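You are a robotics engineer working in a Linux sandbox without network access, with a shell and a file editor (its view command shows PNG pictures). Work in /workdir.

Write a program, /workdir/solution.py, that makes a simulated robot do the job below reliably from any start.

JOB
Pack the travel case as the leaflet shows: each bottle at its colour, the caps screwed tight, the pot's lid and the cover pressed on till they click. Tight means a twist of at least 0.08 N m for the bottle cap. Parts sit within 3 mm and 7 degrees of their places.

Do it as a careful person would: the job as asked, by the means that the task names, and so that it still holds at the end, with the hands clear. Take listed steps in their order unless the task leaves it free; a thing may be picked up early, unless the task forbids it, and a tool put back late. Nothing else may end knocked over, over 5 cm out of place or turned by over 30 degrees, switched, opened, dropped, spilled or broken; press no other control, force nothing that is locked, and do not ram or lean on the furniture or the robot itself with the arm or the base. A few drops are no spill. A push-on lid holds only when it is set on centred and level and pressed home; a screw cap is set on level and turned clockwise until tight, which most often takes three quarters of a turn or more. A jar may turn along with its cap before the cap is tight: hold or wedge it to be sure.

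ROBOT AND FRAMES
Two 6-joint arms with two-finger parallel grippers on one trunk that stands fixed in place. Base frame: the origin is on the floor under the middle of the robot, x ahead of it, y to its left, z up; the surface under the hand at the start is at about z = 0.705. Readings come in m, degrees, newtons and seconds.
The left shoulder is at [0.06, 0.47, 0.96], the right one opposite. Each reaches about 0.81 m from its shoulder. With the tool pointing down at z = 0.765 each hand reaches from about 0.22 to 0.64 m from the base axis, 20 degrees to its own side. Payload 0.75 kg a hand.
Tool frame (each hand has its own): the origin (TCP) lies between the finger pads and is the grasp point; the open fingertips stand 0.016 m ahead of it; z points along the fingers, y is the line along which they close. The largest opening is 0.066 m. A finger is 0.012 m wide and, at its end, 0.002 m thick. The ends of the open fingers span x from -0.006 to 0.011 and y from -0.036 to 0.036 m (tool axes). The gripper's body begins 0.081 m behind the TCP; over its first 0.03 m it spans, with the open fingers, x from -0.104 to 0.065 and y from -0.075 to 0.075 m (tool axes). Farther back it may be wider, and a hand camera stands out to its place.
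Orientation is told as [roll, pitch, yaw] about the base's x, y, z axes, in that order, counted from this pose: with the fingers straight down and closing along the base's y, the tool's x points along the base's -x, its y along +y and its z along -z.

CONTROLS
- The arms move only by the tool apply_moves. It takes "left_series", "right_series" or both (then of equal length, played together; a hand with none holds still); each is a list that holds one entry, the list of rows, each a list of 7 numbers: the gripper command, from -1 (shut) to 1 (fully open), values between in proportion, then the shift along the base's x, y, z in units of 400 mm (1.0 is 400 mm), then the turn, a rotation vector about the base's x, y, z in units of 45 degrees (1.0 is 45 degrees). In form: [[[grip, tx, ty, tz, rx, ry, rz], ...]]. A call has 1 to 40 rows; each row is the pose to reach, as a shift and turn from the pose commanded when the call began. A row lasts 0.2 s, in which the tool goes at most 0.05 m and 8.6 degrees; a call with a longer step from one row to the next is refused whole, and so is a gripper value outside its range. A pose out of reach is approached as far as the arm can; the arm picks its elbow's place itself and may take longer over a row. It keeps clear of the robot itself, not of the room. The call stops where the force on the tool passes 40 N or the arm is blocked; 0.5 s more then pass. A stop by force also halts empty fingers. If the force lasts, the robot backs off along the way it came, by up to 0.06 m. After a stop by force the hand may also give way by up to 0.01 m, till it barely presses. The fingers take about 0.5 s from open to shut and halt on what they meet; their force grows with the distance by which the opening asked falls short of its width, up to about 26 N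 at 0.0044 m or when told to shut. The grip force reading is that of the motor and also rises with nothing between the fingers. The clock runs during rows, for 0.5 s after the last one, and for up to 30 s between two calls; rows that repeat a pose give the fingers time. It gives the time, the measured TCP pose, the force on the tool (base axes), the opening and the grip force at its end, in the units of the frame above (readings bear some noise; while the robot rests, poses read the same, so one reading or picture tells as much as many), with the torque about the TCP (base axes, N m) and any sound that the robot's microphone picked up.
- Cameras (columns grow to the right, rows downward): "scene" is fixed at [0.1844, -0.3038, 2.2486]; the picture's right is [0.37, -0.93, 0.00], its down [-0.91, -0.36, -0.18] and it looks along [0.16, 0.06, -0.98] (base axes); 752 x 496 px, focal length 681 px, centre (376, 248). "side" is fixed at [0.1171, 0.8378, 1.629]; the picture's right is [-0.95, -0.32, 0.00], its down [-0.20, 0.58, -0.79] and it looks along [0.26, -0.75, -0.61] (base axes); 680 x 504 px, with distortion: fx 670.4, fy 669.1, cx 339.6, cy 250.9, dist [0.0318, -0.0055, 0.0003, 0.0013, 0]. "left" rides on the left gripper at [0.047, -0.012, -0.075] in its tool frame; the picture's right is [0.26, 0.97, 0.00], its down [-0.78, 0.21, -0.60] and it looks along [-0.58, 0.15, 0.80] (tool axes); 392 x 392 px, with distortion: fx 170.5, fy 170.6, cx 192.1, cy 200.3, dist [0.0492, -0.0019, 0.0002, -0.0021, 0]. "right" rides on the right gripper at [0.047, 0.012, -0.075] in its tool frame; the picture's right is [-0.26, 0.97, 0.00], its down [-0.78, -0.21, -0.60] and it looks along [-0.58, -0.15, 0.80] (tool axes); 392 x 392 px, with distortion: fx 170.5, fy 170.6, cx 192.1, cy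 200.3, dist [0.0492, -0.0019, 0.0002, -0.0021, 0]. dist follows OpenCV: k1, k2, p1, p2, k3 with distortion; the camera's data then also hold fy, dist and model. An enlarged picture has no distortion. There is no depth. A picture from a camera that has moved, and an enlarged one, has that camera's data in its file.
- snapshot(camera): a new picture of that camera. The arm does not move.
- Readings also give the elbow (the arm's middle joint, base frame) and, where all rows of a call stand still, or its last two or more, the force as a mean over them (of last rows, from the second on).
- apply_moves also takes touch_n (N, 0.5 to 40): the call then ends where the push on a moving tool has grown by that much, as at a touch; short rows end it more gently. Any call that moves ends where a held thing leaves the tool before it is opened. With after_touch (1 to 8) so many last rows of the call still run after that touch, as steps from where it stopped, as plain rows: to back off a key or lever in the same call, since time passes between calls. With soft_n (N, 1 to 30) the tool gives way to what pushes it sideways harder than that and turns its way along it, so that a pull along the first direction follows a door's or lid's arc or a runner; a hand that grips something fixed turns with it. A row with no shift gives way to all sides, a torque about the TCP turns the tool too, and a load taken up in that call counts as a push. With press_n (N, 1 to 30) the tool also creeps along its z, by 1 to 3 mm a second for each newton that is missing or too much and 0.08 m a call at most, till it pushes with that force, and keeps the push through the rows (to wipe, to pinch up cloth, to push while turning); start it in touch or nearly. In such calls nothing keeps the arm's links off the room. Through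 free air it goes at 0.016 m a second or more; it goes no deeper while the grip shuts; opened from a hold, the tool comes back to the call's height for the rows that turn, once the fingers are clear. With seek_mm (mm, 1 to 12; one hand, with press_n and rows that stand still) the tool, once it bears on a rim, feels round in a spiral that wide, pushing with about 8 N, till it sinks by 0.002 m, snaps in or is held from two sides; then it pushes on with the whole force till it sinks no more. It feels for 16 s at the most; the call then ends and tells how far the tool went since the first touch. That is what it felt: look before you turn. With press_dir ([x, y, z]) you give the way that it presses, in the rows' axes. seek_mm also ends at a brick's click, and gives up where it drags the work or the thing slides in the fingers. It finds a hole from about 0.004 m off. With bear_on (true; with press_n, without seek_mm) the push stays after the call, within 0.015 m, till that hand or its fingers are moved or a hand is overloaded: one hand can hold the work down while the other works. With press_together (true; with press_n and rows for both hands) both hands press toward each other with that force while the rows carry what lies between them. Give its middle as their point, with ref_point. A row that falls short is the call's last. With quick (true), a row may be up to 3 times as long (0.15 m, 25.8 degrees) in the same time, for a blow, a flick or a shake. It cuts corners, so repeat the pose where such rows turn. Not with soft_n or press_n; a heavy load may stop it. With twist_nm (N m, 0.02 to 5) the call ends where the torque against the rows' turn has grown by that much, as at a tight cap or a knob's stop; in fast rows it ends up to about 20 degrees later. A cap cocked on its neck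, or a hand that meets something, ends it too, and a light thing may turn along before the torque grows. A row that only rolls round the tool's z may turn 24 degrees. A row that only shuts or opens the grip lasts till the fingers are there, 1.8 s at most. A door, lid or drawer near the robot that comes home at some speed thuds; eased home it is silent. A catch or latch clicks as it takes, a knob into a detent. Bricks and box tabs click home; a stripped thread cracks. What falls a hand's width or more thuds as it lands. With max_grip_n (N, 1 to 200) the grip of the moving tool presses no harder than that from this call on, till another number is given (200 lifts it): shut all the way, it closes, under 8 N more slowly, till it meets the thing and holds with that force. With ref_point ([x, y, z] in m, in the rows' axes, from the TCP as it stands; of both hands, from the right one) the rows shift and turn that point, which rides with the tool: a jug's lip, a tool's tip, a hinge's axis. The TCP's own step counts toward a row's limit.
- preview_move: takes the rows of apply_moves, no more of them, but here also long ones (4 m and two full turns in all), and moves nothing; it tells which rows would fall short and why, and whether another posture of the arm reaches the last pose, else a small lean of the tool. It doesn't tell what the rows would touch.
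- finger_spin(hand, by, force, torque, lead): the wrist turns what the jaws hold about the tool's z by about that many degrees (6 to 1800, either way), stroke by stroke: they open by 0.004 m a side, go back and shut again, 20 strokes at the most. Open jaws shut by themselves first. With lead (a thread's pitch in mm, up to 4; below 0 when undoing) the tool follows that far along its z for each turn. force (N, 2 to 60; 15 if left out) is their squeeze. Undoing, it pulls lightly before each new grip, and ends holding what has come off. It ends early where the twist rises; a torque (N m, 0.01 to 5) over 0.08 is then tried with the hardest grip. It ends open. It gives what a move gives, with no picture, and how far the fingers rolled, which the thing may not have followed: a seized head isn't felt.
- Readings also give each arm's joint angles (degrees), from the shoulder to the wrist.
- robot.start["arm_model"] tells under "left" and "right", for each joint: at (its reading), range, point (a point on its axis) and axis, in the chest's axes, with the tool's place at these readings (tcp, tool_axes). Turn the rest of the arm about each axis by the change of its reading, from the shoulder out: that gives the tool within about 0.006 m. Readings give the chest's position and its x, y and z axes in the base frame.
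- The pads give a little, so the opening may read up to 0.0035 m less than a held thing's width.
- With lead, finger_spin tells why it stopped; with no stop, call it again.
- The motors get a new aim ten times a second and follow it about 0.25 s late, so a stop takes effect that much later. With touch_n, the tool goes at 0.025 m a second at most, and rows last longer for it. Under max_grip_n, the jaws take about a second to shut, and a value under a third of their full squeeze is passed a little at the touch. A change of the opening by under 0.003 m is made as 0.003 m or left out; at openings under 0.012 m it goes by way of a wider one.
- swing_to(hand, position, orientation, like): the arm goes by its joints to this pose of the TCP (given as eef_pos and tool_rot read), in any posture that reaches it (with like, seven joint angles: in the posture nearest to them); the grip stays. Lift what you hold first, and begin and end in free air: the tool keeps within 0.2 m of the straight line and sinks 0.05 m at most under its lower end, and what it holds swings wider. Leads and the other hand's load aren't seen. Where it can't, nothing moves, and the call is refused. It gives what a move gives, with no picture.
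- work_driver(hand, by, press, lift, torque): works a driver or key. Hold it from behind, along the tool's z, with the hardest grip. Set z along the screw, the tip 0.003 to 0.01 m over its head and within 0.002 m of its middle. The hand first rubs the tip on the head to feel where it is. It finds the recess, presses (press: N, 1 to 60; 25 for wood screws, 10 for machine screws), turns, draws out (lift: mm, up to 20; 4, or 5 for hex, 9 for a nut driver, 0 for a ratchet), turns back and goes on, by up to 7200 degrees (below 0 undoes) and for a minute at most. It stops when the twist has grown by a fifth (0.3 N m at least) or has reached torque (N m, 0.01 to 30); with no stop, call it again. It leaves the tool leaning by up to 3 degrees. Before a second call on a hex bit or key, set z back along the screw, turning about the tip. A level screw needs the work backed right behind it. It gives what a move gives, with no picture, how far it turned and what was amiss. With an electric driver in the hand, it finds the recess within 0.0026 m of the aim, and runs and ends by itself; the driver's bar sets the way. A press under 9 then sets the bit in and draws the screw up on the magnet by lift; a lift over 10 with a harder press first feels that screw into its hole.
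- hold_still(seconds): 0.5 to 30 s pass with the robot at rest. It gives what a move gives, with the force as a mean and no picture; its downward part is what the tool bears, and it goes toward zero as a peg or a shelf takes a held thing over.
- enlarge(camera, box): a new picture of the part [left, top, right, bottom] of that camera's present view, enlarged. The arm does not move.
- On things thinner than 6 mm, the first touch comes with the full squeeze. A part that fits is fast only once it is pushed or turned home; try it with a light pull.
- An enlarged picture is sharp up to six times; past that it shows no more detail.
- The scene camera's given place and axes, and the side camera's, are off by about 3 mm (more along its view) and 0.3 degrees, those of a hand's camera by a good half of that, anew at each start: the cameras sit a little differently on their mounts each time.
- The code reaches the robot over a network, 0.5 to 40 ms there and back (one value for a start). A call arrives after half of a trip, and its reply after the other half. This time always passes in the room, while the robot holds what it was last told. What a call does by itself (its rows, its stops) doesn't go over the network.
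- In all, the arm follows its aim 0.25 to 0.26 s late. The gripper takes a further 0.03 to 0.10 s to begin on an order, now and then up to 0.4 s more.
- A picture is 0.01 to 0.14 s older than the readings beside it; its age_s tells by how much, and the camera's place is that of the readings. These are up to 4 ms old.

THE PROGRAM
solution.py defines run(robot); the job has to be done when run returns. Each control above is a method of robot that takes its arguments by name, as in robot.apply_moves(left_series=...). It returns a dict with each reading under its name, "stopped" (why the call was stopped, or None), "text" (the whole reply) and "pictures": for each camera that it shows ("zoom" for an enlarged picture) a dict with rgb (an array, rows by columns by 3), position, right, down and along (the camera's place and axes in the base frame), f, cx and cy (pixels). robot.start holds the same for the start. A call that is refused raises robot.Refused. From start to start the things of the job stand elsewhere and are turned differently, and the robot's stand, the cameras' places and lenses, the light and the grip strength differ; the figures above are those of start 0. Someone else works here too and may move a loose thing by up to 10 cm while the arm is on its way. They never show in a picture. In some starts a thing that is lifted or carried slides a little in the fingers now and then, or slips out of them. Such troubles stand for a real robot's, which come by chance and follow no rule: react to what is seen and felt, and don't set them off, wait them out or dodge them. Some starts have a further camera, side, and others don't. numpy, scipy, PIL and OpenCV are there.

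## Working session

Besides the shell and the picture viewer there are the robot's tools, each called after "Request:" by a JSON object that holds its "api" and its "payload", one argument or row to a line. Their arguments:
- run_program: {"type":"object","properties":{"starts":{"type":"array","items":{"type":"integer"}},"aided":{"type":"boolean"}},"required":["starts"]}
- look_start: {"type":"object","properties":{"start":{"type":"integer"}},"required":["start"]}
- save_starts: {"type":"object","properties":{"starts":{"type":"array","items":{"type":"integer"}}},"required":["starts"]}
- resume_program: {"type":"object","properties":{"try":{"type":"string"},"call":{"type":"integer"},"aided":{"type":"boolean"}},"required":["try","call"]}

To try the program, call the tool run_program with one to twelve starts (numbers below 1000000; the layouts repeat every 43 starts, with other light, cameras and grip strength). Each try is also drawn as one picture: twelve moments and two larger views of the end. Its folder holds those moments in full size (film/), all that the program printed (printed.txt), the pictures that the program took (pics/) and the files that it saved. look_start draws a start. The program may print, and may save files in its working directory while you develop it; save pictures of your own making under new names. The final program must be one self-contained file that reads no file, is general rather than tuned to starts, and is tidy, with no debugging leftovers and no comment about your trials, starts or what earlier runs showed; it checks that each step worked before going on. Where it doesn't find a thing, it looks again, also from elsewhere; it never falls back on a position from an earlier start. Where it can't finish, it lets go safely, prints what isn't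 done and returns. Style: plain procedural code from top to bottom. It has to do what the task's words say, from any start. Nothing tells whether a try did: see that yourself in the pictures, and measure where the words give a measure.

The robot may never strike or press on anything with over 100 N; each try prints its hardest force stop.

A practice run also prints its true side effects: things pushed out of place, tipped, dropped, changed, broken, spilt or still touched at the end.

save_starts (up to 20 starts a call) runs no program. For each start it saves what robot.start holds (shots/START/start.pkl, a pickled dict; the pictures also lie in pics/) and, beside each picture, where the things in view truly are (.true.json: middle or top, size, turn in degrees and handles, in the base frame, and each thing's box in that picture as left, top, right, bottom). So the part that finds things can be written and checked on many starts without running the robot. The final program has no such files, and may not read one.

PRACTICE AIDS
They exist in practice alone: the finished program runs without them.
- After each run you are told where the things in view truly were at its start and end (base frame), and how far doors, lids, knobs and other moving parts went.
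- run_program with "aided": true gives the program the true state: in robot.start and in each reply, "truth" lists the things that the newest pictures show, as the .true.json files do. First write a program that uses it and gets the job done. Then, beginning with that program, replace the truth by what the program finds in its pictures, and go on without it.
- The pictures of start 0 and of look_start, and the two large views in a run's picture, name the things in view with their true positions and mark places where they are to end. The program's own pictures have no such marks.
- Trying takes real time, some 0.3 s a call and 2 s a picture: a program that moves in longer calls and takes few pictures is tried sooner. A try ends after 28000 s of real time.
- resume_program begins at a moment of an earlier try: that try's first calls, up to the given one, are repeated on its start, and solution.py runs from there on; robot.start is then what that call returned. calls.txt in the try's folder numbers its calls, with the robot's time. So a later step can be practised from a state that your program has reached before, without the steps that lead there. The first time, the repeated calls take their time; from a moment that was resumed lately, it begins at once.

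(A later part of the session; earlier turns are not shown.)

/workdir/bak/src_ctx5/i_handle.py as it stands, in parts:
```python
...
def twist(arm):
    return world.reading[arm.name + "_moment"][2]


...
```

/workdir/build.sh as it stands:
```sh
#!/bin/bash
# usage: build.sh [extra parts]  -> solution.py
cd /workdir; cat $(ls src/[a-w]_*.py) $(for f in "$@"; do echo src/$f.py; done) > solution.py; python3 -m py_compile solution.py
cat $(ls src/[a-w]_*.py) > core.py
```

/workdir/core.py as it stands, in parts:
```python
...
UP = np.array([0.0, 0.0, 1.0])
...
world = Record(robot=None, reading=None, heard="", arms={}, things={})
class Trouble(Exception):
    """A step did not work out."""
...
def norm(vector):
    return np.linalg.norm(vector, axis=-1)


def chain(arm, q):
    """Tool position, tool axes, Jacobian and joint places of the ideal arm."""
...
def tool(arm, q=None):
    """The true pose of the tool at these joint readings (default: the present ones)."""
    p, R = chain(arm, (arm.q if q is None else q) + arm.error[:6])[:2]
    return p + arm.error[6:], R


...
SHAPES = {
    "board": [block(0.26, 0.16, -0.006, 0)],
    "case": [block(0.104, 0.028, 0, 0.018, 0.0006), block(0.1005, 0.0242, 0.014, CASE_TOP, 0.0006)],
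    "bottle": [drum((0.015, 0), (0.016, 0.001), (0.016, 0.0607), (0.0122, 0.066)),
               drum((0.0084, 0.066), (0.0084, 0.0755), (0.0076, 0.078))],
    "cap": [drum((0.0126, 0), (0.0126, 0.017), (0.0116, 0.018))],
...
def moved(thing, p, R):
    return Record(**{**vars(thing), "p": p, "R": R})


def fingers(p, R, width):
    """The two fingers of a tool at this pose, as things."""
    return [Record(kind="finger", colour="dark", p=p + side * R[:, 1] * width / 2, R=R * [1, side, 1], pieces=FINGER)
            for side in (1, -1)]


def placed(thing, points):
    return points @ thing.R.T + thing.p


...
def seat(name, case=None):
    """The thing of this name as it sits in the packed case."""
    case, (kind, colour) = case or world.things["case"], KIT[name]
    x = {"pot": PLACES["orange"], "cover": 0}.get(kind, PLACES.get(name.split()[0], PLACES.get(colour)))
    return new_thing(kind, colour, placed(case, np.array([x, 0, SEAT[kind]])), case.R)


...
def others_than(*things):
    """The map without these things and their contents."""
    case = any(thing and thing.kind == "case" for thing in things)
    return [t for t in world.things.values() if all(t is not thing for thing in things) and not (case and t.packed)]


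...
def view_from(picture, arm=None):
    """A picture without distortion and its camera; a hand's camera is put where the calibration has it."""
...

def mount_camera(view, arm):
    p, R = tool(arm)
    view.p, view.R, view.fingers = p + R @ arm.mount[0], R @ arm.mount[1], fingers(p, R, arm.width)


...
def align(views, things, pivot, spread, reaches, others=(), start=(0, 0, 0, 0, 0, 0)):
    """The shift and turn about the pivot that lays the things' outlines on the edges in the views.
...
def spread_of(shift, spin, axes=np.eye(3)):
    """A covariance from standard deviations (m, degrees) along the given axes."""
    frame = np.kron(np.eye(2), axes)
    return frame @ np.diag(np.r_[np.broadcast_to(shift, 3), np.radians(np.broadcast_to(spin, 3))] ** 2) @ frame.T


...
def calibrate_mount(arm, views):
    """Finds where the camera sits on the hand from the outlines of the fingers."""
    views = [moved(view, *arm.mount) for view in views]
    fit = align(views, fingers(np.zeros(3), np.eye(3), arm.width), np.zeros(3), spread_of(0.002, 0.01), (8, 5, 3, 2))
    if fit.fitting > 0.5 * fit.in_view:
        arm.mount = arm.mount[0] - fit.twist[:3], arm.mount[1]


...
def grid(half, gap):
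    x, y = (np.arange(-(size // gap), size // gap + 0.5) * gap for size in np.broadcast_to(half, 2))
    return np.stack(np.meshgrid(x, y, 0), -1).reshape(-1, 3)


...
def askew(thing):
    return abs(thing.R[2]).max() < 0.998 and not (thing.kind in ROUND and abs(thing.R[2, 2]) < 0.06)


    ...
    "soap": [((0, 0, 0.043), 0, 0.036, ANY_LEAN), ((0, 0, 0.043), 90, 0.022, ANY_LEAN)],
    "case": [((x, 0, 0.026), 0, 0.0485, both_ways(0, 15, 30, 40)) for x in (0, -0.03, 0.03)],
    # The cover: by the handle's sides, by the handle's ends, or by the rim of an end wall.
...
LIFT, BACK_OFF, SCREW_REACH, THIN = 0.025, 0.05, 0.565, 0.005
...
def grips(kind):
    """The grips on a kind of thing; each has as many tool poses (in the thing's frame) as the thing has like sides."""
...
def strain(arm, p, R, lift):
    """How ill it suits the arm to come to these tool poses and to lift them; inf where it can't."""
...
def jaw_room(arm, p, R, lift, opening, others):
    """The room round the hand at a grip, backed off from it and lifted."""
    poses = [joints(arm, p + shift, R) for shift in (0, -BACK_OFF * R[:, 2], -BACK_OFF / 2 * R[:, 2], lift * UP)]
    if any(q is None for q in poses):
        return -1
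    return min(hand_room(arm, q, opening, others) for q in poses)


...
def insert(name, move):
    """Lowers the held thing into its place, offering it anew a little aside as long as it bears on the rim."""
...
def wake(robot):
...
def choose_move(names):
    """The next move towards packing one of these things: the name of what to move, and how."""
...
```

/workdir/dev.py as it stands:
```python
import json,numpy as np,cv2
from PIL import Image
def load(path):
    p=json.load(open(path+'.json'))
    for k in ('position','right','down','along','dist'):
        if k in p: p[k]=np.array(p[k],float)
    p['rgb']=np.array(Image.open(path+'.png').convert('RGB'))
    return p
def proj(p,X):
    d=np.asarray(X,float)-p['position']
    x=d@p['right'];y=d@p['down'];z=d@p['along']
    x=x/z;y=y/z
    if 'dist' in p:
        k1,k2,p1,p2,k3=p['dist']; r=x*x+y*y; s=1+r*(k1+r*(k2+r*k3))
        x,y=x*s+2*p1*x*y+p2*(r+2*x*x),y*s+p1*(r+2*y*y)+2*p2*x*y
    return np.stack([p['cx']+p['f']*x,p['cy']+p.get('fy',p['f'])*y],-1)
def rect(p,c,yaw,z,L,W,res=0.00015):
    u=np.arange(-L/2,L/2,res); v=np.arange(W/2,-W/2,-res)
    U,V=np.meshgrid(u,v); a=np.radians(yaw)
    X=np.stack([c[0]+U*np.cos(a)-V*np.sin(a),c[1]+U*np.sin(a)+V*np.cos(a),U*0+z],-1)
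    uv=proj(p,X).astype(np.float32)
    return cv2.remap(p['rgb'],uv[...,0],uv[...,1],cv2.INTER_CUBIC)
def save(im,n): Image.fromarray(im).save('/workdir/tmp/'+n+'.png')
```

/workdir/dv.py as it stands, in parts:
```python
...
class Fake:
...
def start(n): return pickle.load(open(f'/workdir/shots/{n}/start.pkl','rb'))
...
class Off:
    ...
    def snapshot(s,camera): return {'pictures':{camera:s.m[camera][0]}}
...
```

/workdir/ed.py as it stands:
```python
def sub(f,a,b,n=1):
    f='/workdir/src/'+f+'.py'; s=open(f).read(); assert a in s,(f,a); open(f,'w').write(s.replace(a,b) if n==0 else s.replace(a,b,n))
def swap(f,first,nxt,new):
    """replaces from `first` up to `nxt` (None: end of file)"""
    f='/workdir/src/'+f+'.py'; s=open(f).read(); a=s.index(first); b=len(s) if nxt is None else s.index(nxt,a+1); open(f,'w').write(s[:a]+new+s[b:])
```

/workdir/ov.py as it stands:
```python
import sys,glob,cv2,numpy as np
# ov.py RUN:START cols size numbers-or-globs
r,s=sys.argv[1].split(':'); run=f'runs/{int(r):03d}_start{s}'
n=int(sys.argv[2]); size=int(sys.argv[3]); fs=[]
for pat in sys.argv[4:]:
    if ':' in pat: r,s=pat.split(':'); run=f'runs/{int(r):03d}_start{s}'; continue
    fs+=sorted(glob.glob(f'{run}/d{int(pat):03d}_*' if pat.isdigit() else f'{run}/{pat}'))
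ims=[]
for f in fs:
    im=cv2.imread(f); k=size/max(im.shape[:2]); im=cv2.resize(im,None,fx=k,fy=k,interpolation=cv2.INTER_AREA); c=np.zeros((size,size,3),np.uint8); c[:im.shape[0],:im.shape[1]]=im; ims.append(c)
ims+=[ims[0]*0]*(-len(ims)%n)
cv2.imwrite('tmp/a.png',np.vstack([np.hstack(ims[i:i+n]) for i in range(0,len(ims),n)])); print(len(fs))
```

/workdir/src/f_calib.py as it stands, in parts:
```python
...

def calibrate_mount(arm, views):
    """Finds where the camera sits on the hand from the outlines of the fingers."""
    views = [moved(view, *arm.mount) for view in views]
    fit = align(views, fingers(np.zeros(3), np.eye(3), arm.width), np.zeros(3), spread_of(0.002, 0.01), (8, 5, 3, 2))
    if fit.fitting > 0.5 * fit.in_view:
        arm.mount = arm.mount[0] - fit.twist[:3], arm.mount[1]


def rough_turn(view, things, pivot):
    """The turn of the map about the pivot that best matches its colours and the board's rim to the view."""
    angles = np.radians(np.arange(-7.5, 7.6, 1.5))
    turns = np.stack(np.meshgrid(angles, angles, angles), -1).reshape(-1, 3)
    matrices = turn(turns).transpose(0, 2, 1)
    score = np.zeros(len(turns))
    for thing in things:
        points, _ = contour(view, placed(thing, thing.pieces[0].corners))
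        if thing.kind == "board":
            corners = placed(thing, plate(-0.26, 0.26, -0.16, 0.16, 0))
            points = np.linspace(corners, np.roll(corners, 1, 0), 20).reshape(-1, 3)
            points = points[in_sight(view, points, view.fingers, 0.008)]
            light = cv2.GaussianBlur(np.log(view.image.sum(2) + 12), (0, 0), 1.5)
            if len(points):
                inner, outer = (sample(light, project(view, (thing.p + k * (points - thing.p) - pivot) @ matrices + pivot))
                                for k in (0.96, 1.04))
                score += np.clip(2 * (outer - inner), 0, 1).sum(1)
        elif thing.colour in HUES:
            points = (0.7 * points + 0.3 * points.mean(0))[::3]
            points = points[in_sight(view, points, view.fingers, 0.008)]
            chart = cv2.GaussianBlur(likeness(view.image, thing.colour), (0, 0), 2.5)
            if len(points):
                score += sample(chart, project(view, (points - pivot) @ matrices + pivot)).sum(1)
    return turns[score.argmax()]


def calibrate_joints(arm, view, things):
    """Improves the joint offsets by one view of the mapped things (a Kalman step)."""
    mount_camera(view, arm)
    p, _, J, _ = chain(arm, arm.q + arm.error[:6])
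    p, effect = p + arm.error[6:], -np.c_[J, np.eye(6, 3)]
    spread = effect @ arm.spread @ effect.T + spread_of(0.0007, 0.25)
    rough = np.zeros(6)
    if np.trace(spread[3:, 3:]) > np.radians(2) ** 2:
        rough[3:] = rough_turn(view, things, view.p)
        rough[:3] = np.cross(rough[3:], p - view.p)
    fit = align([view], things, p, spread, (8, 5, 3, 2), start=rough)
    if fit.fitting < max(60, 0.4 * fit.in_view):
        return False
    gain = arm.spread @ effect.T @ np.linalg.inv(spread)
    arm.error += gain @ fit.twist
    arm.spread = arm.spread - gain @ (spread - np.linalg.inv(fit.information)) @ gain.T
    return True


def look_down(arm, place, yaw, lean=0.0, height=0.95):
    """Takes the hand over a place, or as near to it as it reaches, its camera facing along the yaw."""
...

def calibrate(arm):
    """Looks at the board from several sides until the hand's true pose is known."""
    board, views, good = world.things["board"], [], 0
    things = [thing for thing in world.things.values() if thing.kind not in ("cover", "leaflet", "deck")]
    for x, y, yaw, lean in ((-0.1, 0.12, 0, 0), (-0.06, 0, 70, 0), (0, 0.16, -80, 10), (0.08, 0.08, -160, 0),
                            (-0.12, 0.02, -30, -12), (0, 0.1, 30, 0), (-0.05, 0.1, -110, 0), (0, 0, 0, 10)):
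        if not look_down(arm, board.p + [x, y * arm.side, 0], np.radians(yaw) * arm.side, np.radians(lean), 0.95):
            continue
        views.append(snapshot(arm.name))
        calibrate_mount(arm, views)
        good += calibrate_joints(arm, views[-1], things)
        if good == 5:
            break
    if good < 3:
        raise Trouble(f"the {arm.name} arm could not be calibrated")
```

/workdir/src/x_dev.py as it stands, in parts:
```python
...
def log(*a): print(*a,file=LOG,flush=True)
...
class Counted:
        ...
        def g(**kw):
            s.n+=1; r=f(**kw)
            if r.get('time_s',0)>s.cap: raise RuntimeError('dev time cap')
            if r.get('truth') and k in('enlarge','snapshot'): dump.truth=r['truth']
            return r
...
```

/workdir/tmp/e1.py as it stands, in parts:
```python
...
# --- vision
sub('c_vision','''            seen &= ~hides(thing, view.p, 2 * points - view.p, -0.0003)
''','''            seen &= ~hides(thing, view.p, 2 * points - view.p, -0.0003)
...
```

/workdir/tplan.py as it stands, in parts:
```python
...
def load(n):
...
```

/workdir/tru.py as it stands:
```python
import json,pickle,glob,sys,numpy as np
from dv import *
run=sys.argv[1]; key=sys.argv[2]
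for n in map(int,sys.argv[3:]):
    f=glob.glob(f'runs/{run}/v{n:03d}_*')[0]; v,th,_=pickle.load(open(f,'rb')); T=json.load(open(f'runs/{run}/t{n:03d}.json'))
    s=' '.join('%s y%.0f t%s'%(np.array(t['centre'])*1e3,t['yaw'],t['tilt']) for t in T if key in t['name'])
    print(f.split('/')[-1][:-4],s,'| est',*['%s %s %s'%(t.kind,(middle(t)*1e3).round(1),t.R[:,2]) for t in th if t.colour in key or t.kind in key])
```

View /workdir/tmp/a.png

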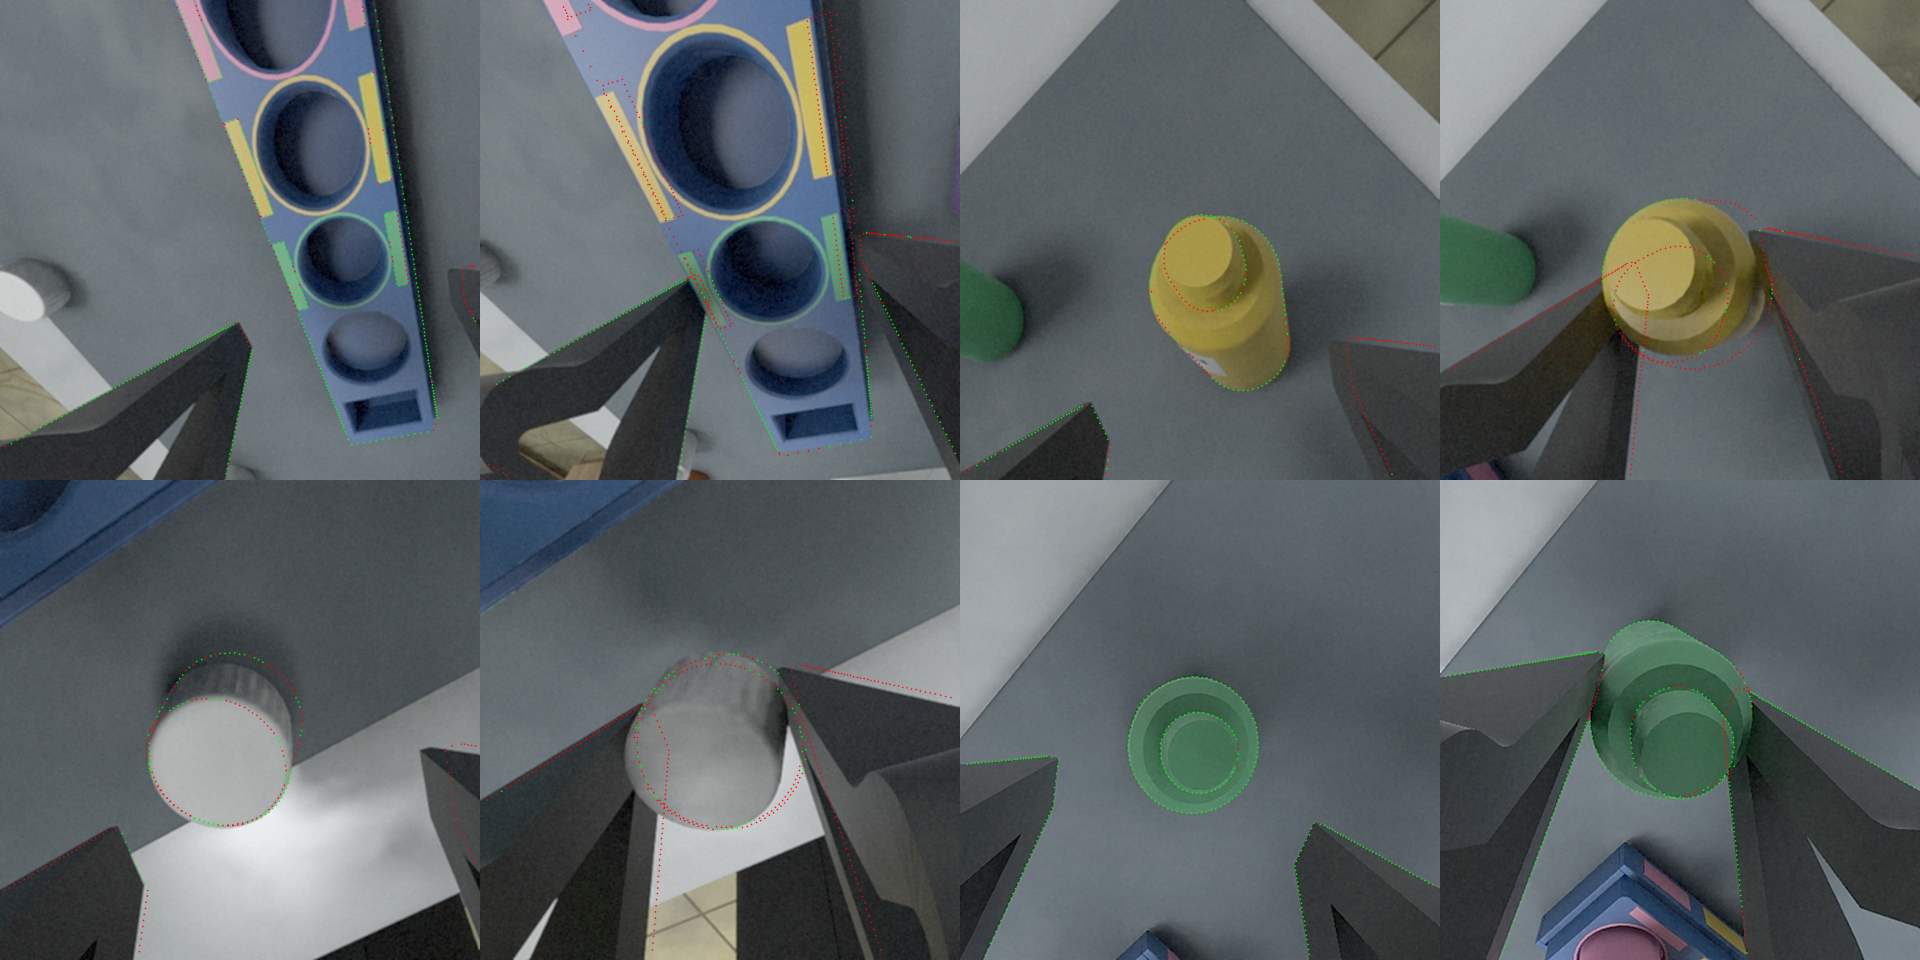

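```bash
cd /workdir && cat runs/033_start47/pics/000_right.json | head -c 700; echo; ls runs/033_start47/pics | grep -E "_(left|right).png" | tr '\n' ' '; cat > tmp/tm.py <<'E'
import sys; sys.path.insert(0,'/workdir')
from dv import *
world.scene_shift=np.zeros(3)
def loadp(f):
    j=json.load(open(f[:-3]+'json')); j['rgb']=cv2.imread(f)[...,::-1]; return j
st=start(0); wake(Fake(st)); M={k:a.mount for k,a in world.arms.items()}
def views_of(run,h): return [view_from(loadp(f)) for f in sorted(glob.glob(f'/workdir/runs/{run}/pics/*_{h}.png'))]
if __name__=='__main__':
  for run in sorted(glob.glob('/workdir/runs/033_*'))+sorted(glob.glob('/workdir/runs/026_*')):
    run=run.split('/')[-1]
    for h in ('left','right'):
        vs=[moved(v,*M[h]) for v in views_of(run,h)[1:6]]; out=[]
        for z in (-.006,-.003,0,.003,.006):
            fit=align(vs,fingers(np.zeros(3),np.eye(3),.066),np.zeros(3),spread_of(0.002,0.01),(8,5,3,2),start=np.r_[z*M[h][1][:,2],0,0,0])
            out.append('%s %.2f'%((-fit.twist[:3]*1e3).round(1),fit.fitting/fit.in_view))
        print(run,h[0],' | '.join(dict.fromkeys(out)))
E
OMP_NUM_THREADS=1 python3 tmp/tm.py | tr -s ' ' | cut -c1-150
```

```text
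{"position": [0.3238, -0.2778, 1.0259], "right": [0.2544, 0.9671, -0.0058], "down": [0.7814, -0.202, 0.5904], "along": [0.5699, -0.1547, -0.8071], "f": 170.5, "cx": 192.1, "cy": 200.3, "fy": 170.6, "dist": [0.0492, -0.0019, 0.0002, -0.0021, 0], "model": "radial", "age_s": 0.022}
000_left.png 000_right.png 064_left.png 066_left.png 069_left.png 071_left.png 074_left.png 078_right.png 081_right.png 084_right.png 086_right.png 089_right.png 033_start44 l [-0.1 -0.5 2.7] 0.76 | [ 0.4 -1.1 1.3] 0.94
033_start44 r [-0.9 -0.4 -2.8] 0.96 | [-0.1 -0.5 1.4] 0.54
033_start45 l [-0.6 0.7 0.3] 0.95
033_start45 r [-2. -0.4 5.6] 0.57 | [0.5 2.3 0.3] 0.95 | [0.5 2.3 0.3] 0.94
033_start47 l [-0.4 -0.5 0.7] 0.96
033_start47 r [-1.3 0.5 2.6] 0.61 | [ 1.2 3.1 -3.1] 0.96
033_start49 l [-0.9 -0.1 0.8] 0.93
033_start49 r [-3.9 -1.6 3.3] 0.63 | [-1.4 1.2 -2.8] 0.94 | [-0.9 1.1 -0.6] 0.61
033_start53 l [-0.5 1.2 0.4] 0.95
033_start53 r [ 0.7 -1.3 1. ] 0.95
033_start54 l [0.1 1.4 3.3] 0.49 | [ 2. -0.6 -1.2] 0.97
033_start54 r [-3. -2.1 2.3] 0.61 | [-0.5 0.6 -3.8] 0.97 | [ 0.3 0.5 -0.1] 0.49
033_start58 l [-0.9 1.3 4.2] 0.59 | [ 1.5 -1.3 -1.8] 0.95
033_start58 r [-1.5 -0.3 1.3] 0.96
033_start60 l [ 1.5 0.7 -2.8] 0.97
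033_start60 r [-1.9 -1.8 3.3] 0.60 | [ 0.7 0.8 -2.6] 0.97
033_start64 l [-0.6 1.2 2.8] 0.65 | [ 1.9 -1.4 -3.5] 0.95
033_start64 r [ 0.9 -1. -3.3] 0.95
033_start66 l [-2. 1.3 2.9] 0.60 | [ 0.5 -1.4 -3.5] 0.96
033_start66 r [-1.8 0.8 0.4] 0.94
033_start71 l [-0.3 1.4 0.5] 0.95
033_start71 r [-0.4 -0.7 -0.5] 0.95
033_start72 l [-2.5 -0.9 7. ] 0.67 | [ 1.9 1.3 -2.9] 0.93
033_start72 r [ 1.5 -0.3 -1.9] 0.96
026_start44 l [ 0.4 -1. 1.3] 0.93 | [ 0.4 -1.1 1.2] 0.95 | [ 0.4 -1.1 1.3] 0.95
026_start44 r [-0.9 -0.4 -2.8] 0.95 | [-0.1 -0.5 1.5] 0.53
026_start46 l [-2.8 1. 1.2] 0.94 | [-2.3 1. 3.2] 0.59
026_start46 r [-3.4 -1.3 5.3] 0.57 | [-0.9 1.4 -0.3] 0.95
026_start49 l [-0.9 -0.1 0.8] 0.93
026_start49 r [-3.8 -1.6 3.3] 0.62 | [-1.4 1.2 -2.8] 0.93 | [-0.9 1.1 -0.6] 0.57
026_start50 l [ 1.3 0.5 -2.3] 0.94 | [ 1.3 0.5 -2.3] 0.95
026_start50 r [-1.9 0.2 -2.1] 0.95 | [-1.1 0.1 2.1] 0.48 | [-1.1 0.1 2.2] 0.48
026_start51 l [ 0.2 -1. -0. ] 0.94
026_start51 r [ 0. 0.1 -2.1] 0.98
026_start53 l [-0.5 1.2 0.4] 0.94
026_start53 r [ 0.7 -1.3 1. ] 0.96
026_start55 l [-1.3 -0.3 1.1] 0.96
026_start55 r [ 0.1 0.5 -0.5] 0.95
026_start56 l [0.8 0.2 0.8] 0.72 | [ 1.4 -0.4 -1. ] 0.94
026_start56 r [-0.1 -0. -1.3] 0.95
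026_start57 l [-0.4 -0.6 -2. ] 0.93
026_start57 r [-1.3 1.4 1.4] 0.95
026_start63 l [-0.6 2.2 1. ] 0.95
026_start63 r [-1.2 -0.2 -2.2] 0.96 | [-0.5 -0.3 1.9] 0.46
026_start65 l [ 1.6 0.5 -3.3] 0.96
026_start65 r [-1.9 -1.7 5.1] 0.59 | [ 0.7 1. -0.8] 0.95
026_start71 l [-0.3 1.4 0.5] 0.95
026_start71 r [-0.4 -0.7 -0.5] 0.94
```

```bash
cd /workdir && python3 - <<'E'
from ed import *
sub('f_calib','''    views = [moved(view, *arm.mount) for view in views]
    fit = align(views, fingers(np.zeros(3), np.eye(3), arm.width), np.zeros(3), spread_of(0.002, 0.01), (8, 5, 3, 2))
    if fit.fitting > 0.5 * fit.in_view:
        arm.mount = arm.mount[0] - fit.twist[:3], arm.mount[1]
''','''    views, jaws = [moved(view, *arm.mount) for view in views], fingers(np.zeros(3), np.eye(3), arm.width)
    best = Record(fitting=0, twist=np.zeros(6))
    for start in sorted(np.vstack([grid(0.0031, 0.003) + z * UP for z in (-0.004, 0, 0.004)]), key=norm):
        fit = align(views, jaws, np.zeros(3), spread_of(0.003, 0.01), (8, 5, 3, 2), start=np.r_[start, 0, 0, 0])
        if fit.fitting > max(best.fitting, 0.5 * fit.in_view):
            best = fit
        if fit.fitting > 0.88 * fit.in_view:
            break
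    log('mount', arm.name, best.twist[:3] * 1e3, '%.2f' % (best.fitting / fit.in_view), start * 1e3)  #D
    arm.mount = arm.mount[0] - best.twist[:3], arm.mount[1]
''')
E
./build.sh x_dev; cat > tmp/tm2.py <<'E'
from tmp.tm import *
rng=np.random.default_rng(0); bad=0; n=0; t=time.time(); shares=[]
S.log=lambda *a: shares.append(float(a[3]))
for run in sorted(glob.glob('/workdir/runs/033_*'))+sorted(glob.glob('/workdir/runs/026_*')):
    run=run.split('/')[-1]
    for h in ('left','right'):
        arm=world.arms[h]; vs=views_of(run,h); arm.mount=M[h]; arm.width=.066
        calibrate_mount(arm,vs[1:6]); ref=arm.mount[0]
        for k in range(3):
            arm.mount=(ref+rng.normal(size=3)*[.002,.002,.003],M[h][1]); s=arm.mount[0]-ref
            calibrate_mount(arm,vs[1:2]); e=norm(arm.mount[0]-ref); n+=1
            if e>.0006: print(run,h,s*1e3,(arm.mount[0]-ref)*1e3,shares[-1])
print(n,time.time()-t,np.percentile(shares,[0,5,25,50]))
E
OMP_NUM_THREADS=1 PYTHONPATH=. python3 tmp/tm2.py
```

```text
Traceback (most recent call last):
  File "/workdir/tmp/tm2.py", line 1, in <module>
    from tmp.tm import *
  File "/workdir/tmp/tm.py", line 2, in <module>
    from dv import *
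  File "/workdir/dv.py", line 2, in <module>
    import pickle,json,glob,numpy as np,cv2,time,sys
ModuleNotFoundError: No module named 'cv2'
```

```bash
cd /workdir && echo $PYTHONPATH; sed -i '1i import sys; sys.path.insert(0,"/workdir")' tmp/tm2.py; OMP_NUM_THREADS=1 python3 tmp/tm2.py
```

```text
033_start49 left [-0.87 -2.34  5.22] [-6.03  0.58 19.19] 0.85
033_start58 left [ 0.22 -0.15  0.61] [-3.92 -1.79 14.31] 0.67
033_start58 left [ 1.39 -1.52  4.26] [-3.94 -1.79 14.41] 0.63
033_start66 left [-1.06 -0.47  5.45] [-3.89 -1.81 14.74] 0.68
033_start66 right [ 2.06 -3.87 -0.72] [-2.14 -2.87  8.94] 0.96
144 7.467914342880249 [0.63 0.77 0.9  0.93]
```

```bash
cd /workdir && python3 - <<'E'
from ed import *
s=open('src/f_calib.py').read()
a=s.index('def calibrate_mount'); b=s.index('def rough_turn')
s=s[:a]+'''def calibrate_mount(arm, views):
    """Finds where the camera sits on the hand from the outlines of the fingers."""
    views, jaws = [moved(view, *arm.mount) for view in views], fingers(np.zeros(3), np.eye(3), arm.width)
    best = Record(fitting=0, twist=np.zeros(6))
    for start in sorted(np.vstack([grid(0.0031, 0.003) + z * UP for z in (-0.004, 0, 0.004)]), key=norm):
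        fit = align(views, jaws, np.zeros(3), spread_of(0.002, 0.01), (8, 5, 3, 2), start=np.r_[start, 0, 0, 0])
        if fit.fitting > max(best.fitting, 0.5 * fit.in_view) and norm(fit.twist) < 0.009:
            best = fit
        if best.fitting > 0.88 * fit.in_view:
            break
    log('mount', arm.name, best.twist[:3] * 1e3, '%.2f' % (best.fitting / fit.in_view), start * 1e3)  #D
    arm.mount = arm.mount[0] - best.twist[:3], arm.mount[1]


'''+s[b:]
s=s.replace('''def calibrate_joints(arm, view, things):
    """Improves the joint offsets by one view of the mapped things (a Kalman step)."""
    mount_camera(view, arm)
    p, _, J, _ = chain(arm, arm.q + arm.error[:6])
''','''def calibrate_joints(arm, q, view, things):
    """Improves the joint offsets by one view of the mapped things (a Kalman step). False if it shows too little."""
    mount_camera(view, arm, q)
    p, _, J, _ = chain(arm, q + arm.error[:6])
''')
a=s.index('def calibrate(arm)')
s=s[:a]+'''def calibrate(arm):
    """Looks at the board from several sides to learn the hand's true pose."""
    board, readings, views = world.things["board"], [], []
    things = [thing for thing in world.things.values() if thing.kind not in ("cover", "leaflet", "deck")]
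    for x, y, yaw, lean in ((-0.1, 0.12, 0, 0), (-0.06, 0, 70, 0), (0, 0.1, 30, 0), (-0.12, 0.02, -30, -12),
                            (0, 0.16, -80, 10), (0.08, 0.08, -160, 0), (-0.05, 0.1, -110, 0), (0, 0, 0, 10)):
        if look_down(arm, board.p + [x, y * arm.side, 0], np.radians(yaw) * arm.side, np.radians(lean)):
            readings.append(arm.q)
            views.append(snapshot(arm.name))
    if views:
        calibrate_mount(arm, views)
    if sum(calibrate_joints(arm, q, view, things) for q, view in zip(readings, views)) < 3:
        raise Trouble(f"the {arm.name} arm could not be calibrated")

'''
s=s.replace('''    if fit.fitting < max(60, 0.4 * fit.in_view):''','''    log('  calib', fit.fitting, fit.in_view, fit.twist[:3] * 1e3, np.degrees(fit.twist[3:]))  #D
    if fit.fitting < max(60, 0.4 * fit.in_view):''')
open('src/f_calib.py','w').write(s)
sub('c_vision','''def mount_camera(view, arm):
    p, R = tool(arm)''','''def mount_camera(view, arm, q=None):
    p, R = tool(arm, q)''')
sub('h_plan','(x, 0, 0.026), 0, 0.0485','(x, 0, 0.027), 0, 0.0485')
E
./build.sh x_dev; sed -i 's/vs\[1:2\]/vs[1:6]/' tmp/tm2.py; OMP_NUM_THREADS=1 python3 tmp/tm2.py
cat > tmp/t45.py <<'E'
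import sys; sys.path.insert(0,'/workdir')
from dv import *
vars(world).update(pickle.load(open('runs/033_start45/state_339.pkl','rb')))
for t in world.things.values(): t.pieces=SHAPES[t.kind]
S.DEBUG=True
for n,t in world.things.items(): print(n,t.p*1e3,t.R[:,2],t.packed,askew(t))
th=world.things['pink cap']; g=grips('cap')[0]; arm=world.arms['right']
for pose in (th,moved(th,th.p+[.003,0,0],th.R),seat('pink cap')):
    p,R=placed(pose,g.p),pose.R@g.R
    print(strain(arm,p,R,LIFT)); print(np.array([jaw_room(arm,a,b,LIFT,.033,others_than(th)) for a,b in zip(p,R)])*1e3)
name,m=choose_move(['pink cap']); print(m.goal.p)
E
python3 tmp/t45.py
```

```text
033_start64 left [ 0.64 -0.72 -5.7 ] [ 0.16 -0.04 -0.62] 0.96
033_start66 left [-0.1   0.17 -4.46] [ 0.12 -0.03 -0.6 ] 0.95
026_start50 right [-0.44 -1.06 -8.81] [ 0.14  0.04 -0.61] 0.95
026_start65 right [ 2.2  -0.64 -8.9 ] [ 0.16  0.04 -0.59] 0.95
144 6.869530439376831 [0.92 0.93 0.94 0.95]
deck [  0.   0. 835.] [0. 0. 1.] False False
board [399.77 -66.23 711.  ] [0. 0. 1.] False False
leaflet [ 394.09 -589.16  704.99] [-0.  0.  1.] False False
case [414.68 -92.44 712.17] [-0. -0.  1.] False False
cover [ 518.63 -201.13  710.75] [-0. -0.  1.] False False
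pink bottle [ 396.24 -169.26  718.17] [-0. -0.  1.] True False
yellow bottle [ 405.11 -132.31  718.17] [-0. -0.  1.] True False
green bottle [413.98 -95.36 718.17] [-0. -0.  1.] True False
soap [330.1  -95.23 710.96] [-0.  0.  1.] False False
lid [ 355.44 -322.73  710.89] [-0. -0.  1.] False False
pot [ 319.19 -159.45  711.24] [ 0. -0.  1.] False False
pink cap [326.01  -8.65 713.24] [-0.18 -0.03  0.98] False True
yellow cap [318.72 106.04 711.02] [-0. -0.  1.] False False
green cap [272.88 -59.33 711.04] [-0.  0.  1.] False False
[0.03 0.03 0.03 0.42 1.42  inf 4.15 0.98 0.03 0.03 0.03 0.03 0.03 0.03 0.03 0.03 0.03 0.03 0.03 0.03 0.03 0.03 0.03 0.03]
[    9.48    10.77     9.63    11.96    11.28 -1000.      10.44    10.33    10.15    10.05    10.19    10.57    11.15    11.91    11.66    10.95    10.43    10.12    10.05    10.23    10.34
    10.51    10.9     11.47]
[0.03 0.03 0.03 0.44 1.44  inf 3.87 0.96 0.03 0.03 0.03 0.03 0.03 0.03 0.03 0.03 0.03 0.03 0.03 0.03 0.03 0.03 0.03 0.03]
[   12.07    13.01    12.61    11.96    11.28 -1000.      10.44    10.33    10.15    10.05    10.19    10.57    11.15    11.91    11.66    10.95    10.43    10.12    10.05    10.23    10.34
    10.51    10.9     11.47]
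[0.   0.   0.   0.   0.   0.   0.   0.01 1.01 4.81  inf 1.32 0.32 0.   0.   0.   0.   0.   0.   0.   0.   0.   0.   0.  ]
[    7.98     7.95     7.95     7.98     7.95     7.95     7.98     7.95     7.88     7.98 -1000.       7.95     7.98     7.95     7.95     7.98     7.88     7.95     7.98     7.95     7.95
     7.98     7.95     7.95]
PLAN cap 9.4 [('r', 0, 32, -1), ('r', 0, 40, -17)] 214 0.0
[ 0.33 -0.01  0.71]
```

```bash
cd /workdir && awk '/STATE round 288/{f=1} /STATE round 364/{f=0} f' runs/033_start45/log.txt | grep -vE " (low|at|shut|lifted|open)" | tr -s ' ' | cut -c1-110 | head -60; python3 -c "
import json
for t in json.load(open('runs/033_start45/t040.json')):
    if 'cap' in t['name']: print({k:v for k,v in t.items() if k!='box'})"
```

```text
STATE round 288
PLAN cap 9.4 [('l', 0, 32, -1), ('r', 0, 40, -17)] 289 0.0
MOVE pink cap left False 0.025 t394
look pink cap [-0.1 -2. 0.6] [-1.4 5.5 6.9] 0.90
 [34]
held cap [-0.4 -0. -0. ] [-0.6 0.1 -0. ] 1.00
 [35]
held cap [-0.1 -0. -0. ] [-0.2 0.2 -0. ] 1.00
 [36]
SURVEY []
 [37]
STATE round 315
PLAN cap 9.4 [('l', 0, 32, -1), ('r', 0, 40, -17)] 214 0.0
MOVE pink cap left False 0.025 t432
look pink cap [-1.4 0.9 0.6] [-0.9 5.9 3.4] 0.90
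 [38]
held cap [ 0. -0. 0.2] [0. 0.1 0. ] 1.00
 [39]
held cap [-0. -0. 0.] [-0.1 0.2 0. ] 1.00
 [40]
SURVEY []
 [41]
STATE round 339
PLAN cap 9.4 [('r', 0, 32, -1), ('r', 0, 40, -17)] 214 0.0
MOVE pink cap right False 0.025 t467
look pink cap [1. 1.9 0.5] [-1.3 5. -6.3] 0.90
 [42]
held cap [-0.5 0. -0.3] [0.8 0.3 0. ] 1.00
 [43]
held cap [-0.1 0. -0.1] [ 0.4 0.4 -0. ] 1.00
 [44]
SURVEY []
 [45]
{'name': 'bottle cap', 'centre': [0.278, -0.063, 0.72], 'size': [0.025, 0.025, 0.018], 'yaw': 21.0, 'tilt': 0, 'foot_top_z': [0.711, 0.729]}
{'name': 'bottle cap', 'centre': [0.33, -0.012, 0.745], 'size': [0.025, 0.025, 0.018], 'yaw': -92.0, 'tilt': 6, 'foot_top_z': [0.735, 0.755]}
{'name': 'bottle cap', 'centre': [0.324, 0.102, 0.72], 'size': [0.025, 0.025, 0.018], 'yaw': -96.0, 'tilt': 0, 'foot_top_z': [0.711, 0.729]}
```

```bash
cd /workdir && python3 tru.py 033_start45 cap 29 30 31 32 33 34 35 36 37 38 42 | cut -c1-260; awk '/STATE round 263/{f=1} /STATE round 288/{f=0} f' runs/033_start45/log.txt | tr -s ' ' | cut -c1-110 | head -30;  grep -E "guess cap" runs/033_start45/log.txt | head; python3 ov.py 33:45 4 400 30 31 34 38
```

```text
v029_survey [278. -63. 720.] y21 t0 [326. -14. 720.] y-100 t0 [324. 102. 720.] y-96 t0 | est cap [321.8 -10.  724. ] [-0.18 -0.03  0.98] cap [318.7 106.  720. ] [-0. -0.  1.] cap [272.9 -59.3 720. ] [-0.  0.  1.]
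v030_pink_cap [278. -63. 720.] y21 t0 [326. -14. 720.] y-100 t0 [324. 102. 720.] y-96 t0 | est cap [320.8  -9.6 722.7] [-0.03  0.05  1.  ]
v031_held [278. -63. 720.] y21 t0 [327. -14. 744.] y-100 t0 [324. 102. 720.] y-96 t0 | est cap [322.  -10.  746.1] [-0.01  0.05  1.  ]
v032_held [278. -63. 720.] y21 t0 [327. -14. 747.] y-80 t10 [324. 102. 720.] y-96 t0 | est cap [321.8 -10.  748.8] [-0.16 -0.03  0.99]
v033_survey [278. -63. 720.] y21 t0 [328. -13. 720.] y-80 t0 [324. 102. 720.] y-96 t0 | est cap [322.3  -8.2 722.1] [-0.18 -0.03  0.98] cap [318.7 106.  720. ] [-0. -0.  1.] cap [272.9 -59.3 720. ] [-0.  0.  1.]
v034_pink_cap [278. -63. 720.] y21 t0 [328. -13. 720.] y-80 t0 [324. 102. 720.] y-96 t0 | est cap [322.2 -10.2 722.7] [-0.08 -0.02  1.  ]
v035_held [278. -63. 720.] y21 t0 [328. -13. 746.] y-81 t0 [324. 102. 720.] y-96 t0 | est cap [323.  -10.5 747.8] [-0.07 -0.03  1.  ]
v036_held [278. -63. 720.] y21 t0 [327. -13. 744.] y-87 t5 [324. 102. 720.] y-96 t0 | est cap [321.5  -9.7 746.2] [-0.17 -0.03  0.99]
v037_survey [278. -63. 720.] y21 t0 [329. -10. 720.] y-89 t0 [324. 102. 720.] y-96 t0 | est cap [324.5  -8.3 722.1] [-0.18 -0.03  0.98] cap [318.7 106.  720. ] [-0. -0.  1.] cap [272.9 -59.3 720. ] [-0.  0.  1.]
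v038_pink_cap [278. -63. 720.] y21 t0 [329. -10. 720.] y-89 t0 [324. 102. 720.] y-96 t0 | est cap [323.   -7.4 722.7] [-0.07 -0.03  1.  ]
v042_pink_cap [278. -63. 720.] y21 t0 [331. -11. 720.] y-93 t0 [324. 102. 720.] y-96 t0 | est cap [325.4  -7.  722.6] [-0.09  0.    1.  ]
STATE round 263
PLAN cap 9.3 [('r', 0, 32, -1), ('r', 0, 40, -17)] 161 0.0
MOVE pink cap right False 0.025 t354
look pink cap [-0.9 0.4 -1.3] [ -2.6 8.2 -20.5] 0.90
 [30]
 at t370 z25.7 [ 0.1 -0.3 0.4] [-0.2 0.3 0. ] Fz3 Mz-0.01 w43.6 
 shut t371 z25.5 [-0.6 -0.5 0.6] [-0.3 0.3 -0. ] Fz2 Mz-0.02 w23.8 
 lifted t372 z49.4 [-1.2 -0.3 1.7] [-0.3 0.3 -0.1] Fz-4 Mz0.00 w23.8 
held cap [-0.4 -0. 0.3] [ 1.3 -0. 0. ] 1.00
 [31]
held cap [-0.1 -0. 0.1] [0.7 0.1 0. ] 1.00
 [32]
 low13 t376 z34.9 [-1.1 -1.1 -2.3] [-0.3 0.2 0.4] Fz4 Mz-0.04 w23.8 
 low9 t377 z30.6 [-0.7 -1.1 -2.5] [-0.3 0.1 0.2] Fz4 Mz-0.07 w23.8 
 low4 t378 z26.8 [-0.3 -1.3 -3.2] [-0.3 -0. 0.1] Fz5 Mz-0.08 w23.8 
 low0 t379 z26.7 [-0.5 -1.7 -7.6] [-0.4 0. 0.1] Fz11 Mz-0.05 w23.8 
 open t383 z26.8 [ 0.1 -0.8 -0.1] [-0.3 -0. 0.1] Fz1 Mz0.00 w32.8 
SURVEY []
 [33]
   guess cap 0.91 0.62 [320.8 107.6 724.2] 0.92
   guess cap 0.91 0.66 [272.2 -59.3 724.1] 0.95
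   guess cap 0.91 0.73 [272.9 -59.3 720. ] 1.0
   guess cap 0.90 0.53 [323.5 -10.  725.1] 0.93
   guess cap 0.90 0.77 [320.9 -10.2 720. ] 1.0
   guess cap 0.90 0.65 [272.2 -59.3 724. ] 0.95
   guess cap 0.90 0.82 [321.8 -10.  724. ] 0.98
   guess cap 0.89 0.75 [318.7 106.  720. ] 1.0
   guess cap 0.91 0.64 [321.  107.3 724.3] 0.92
   guess cap 0.91 0.65 [272.2 -59.3 724. ] 0.95
4
```

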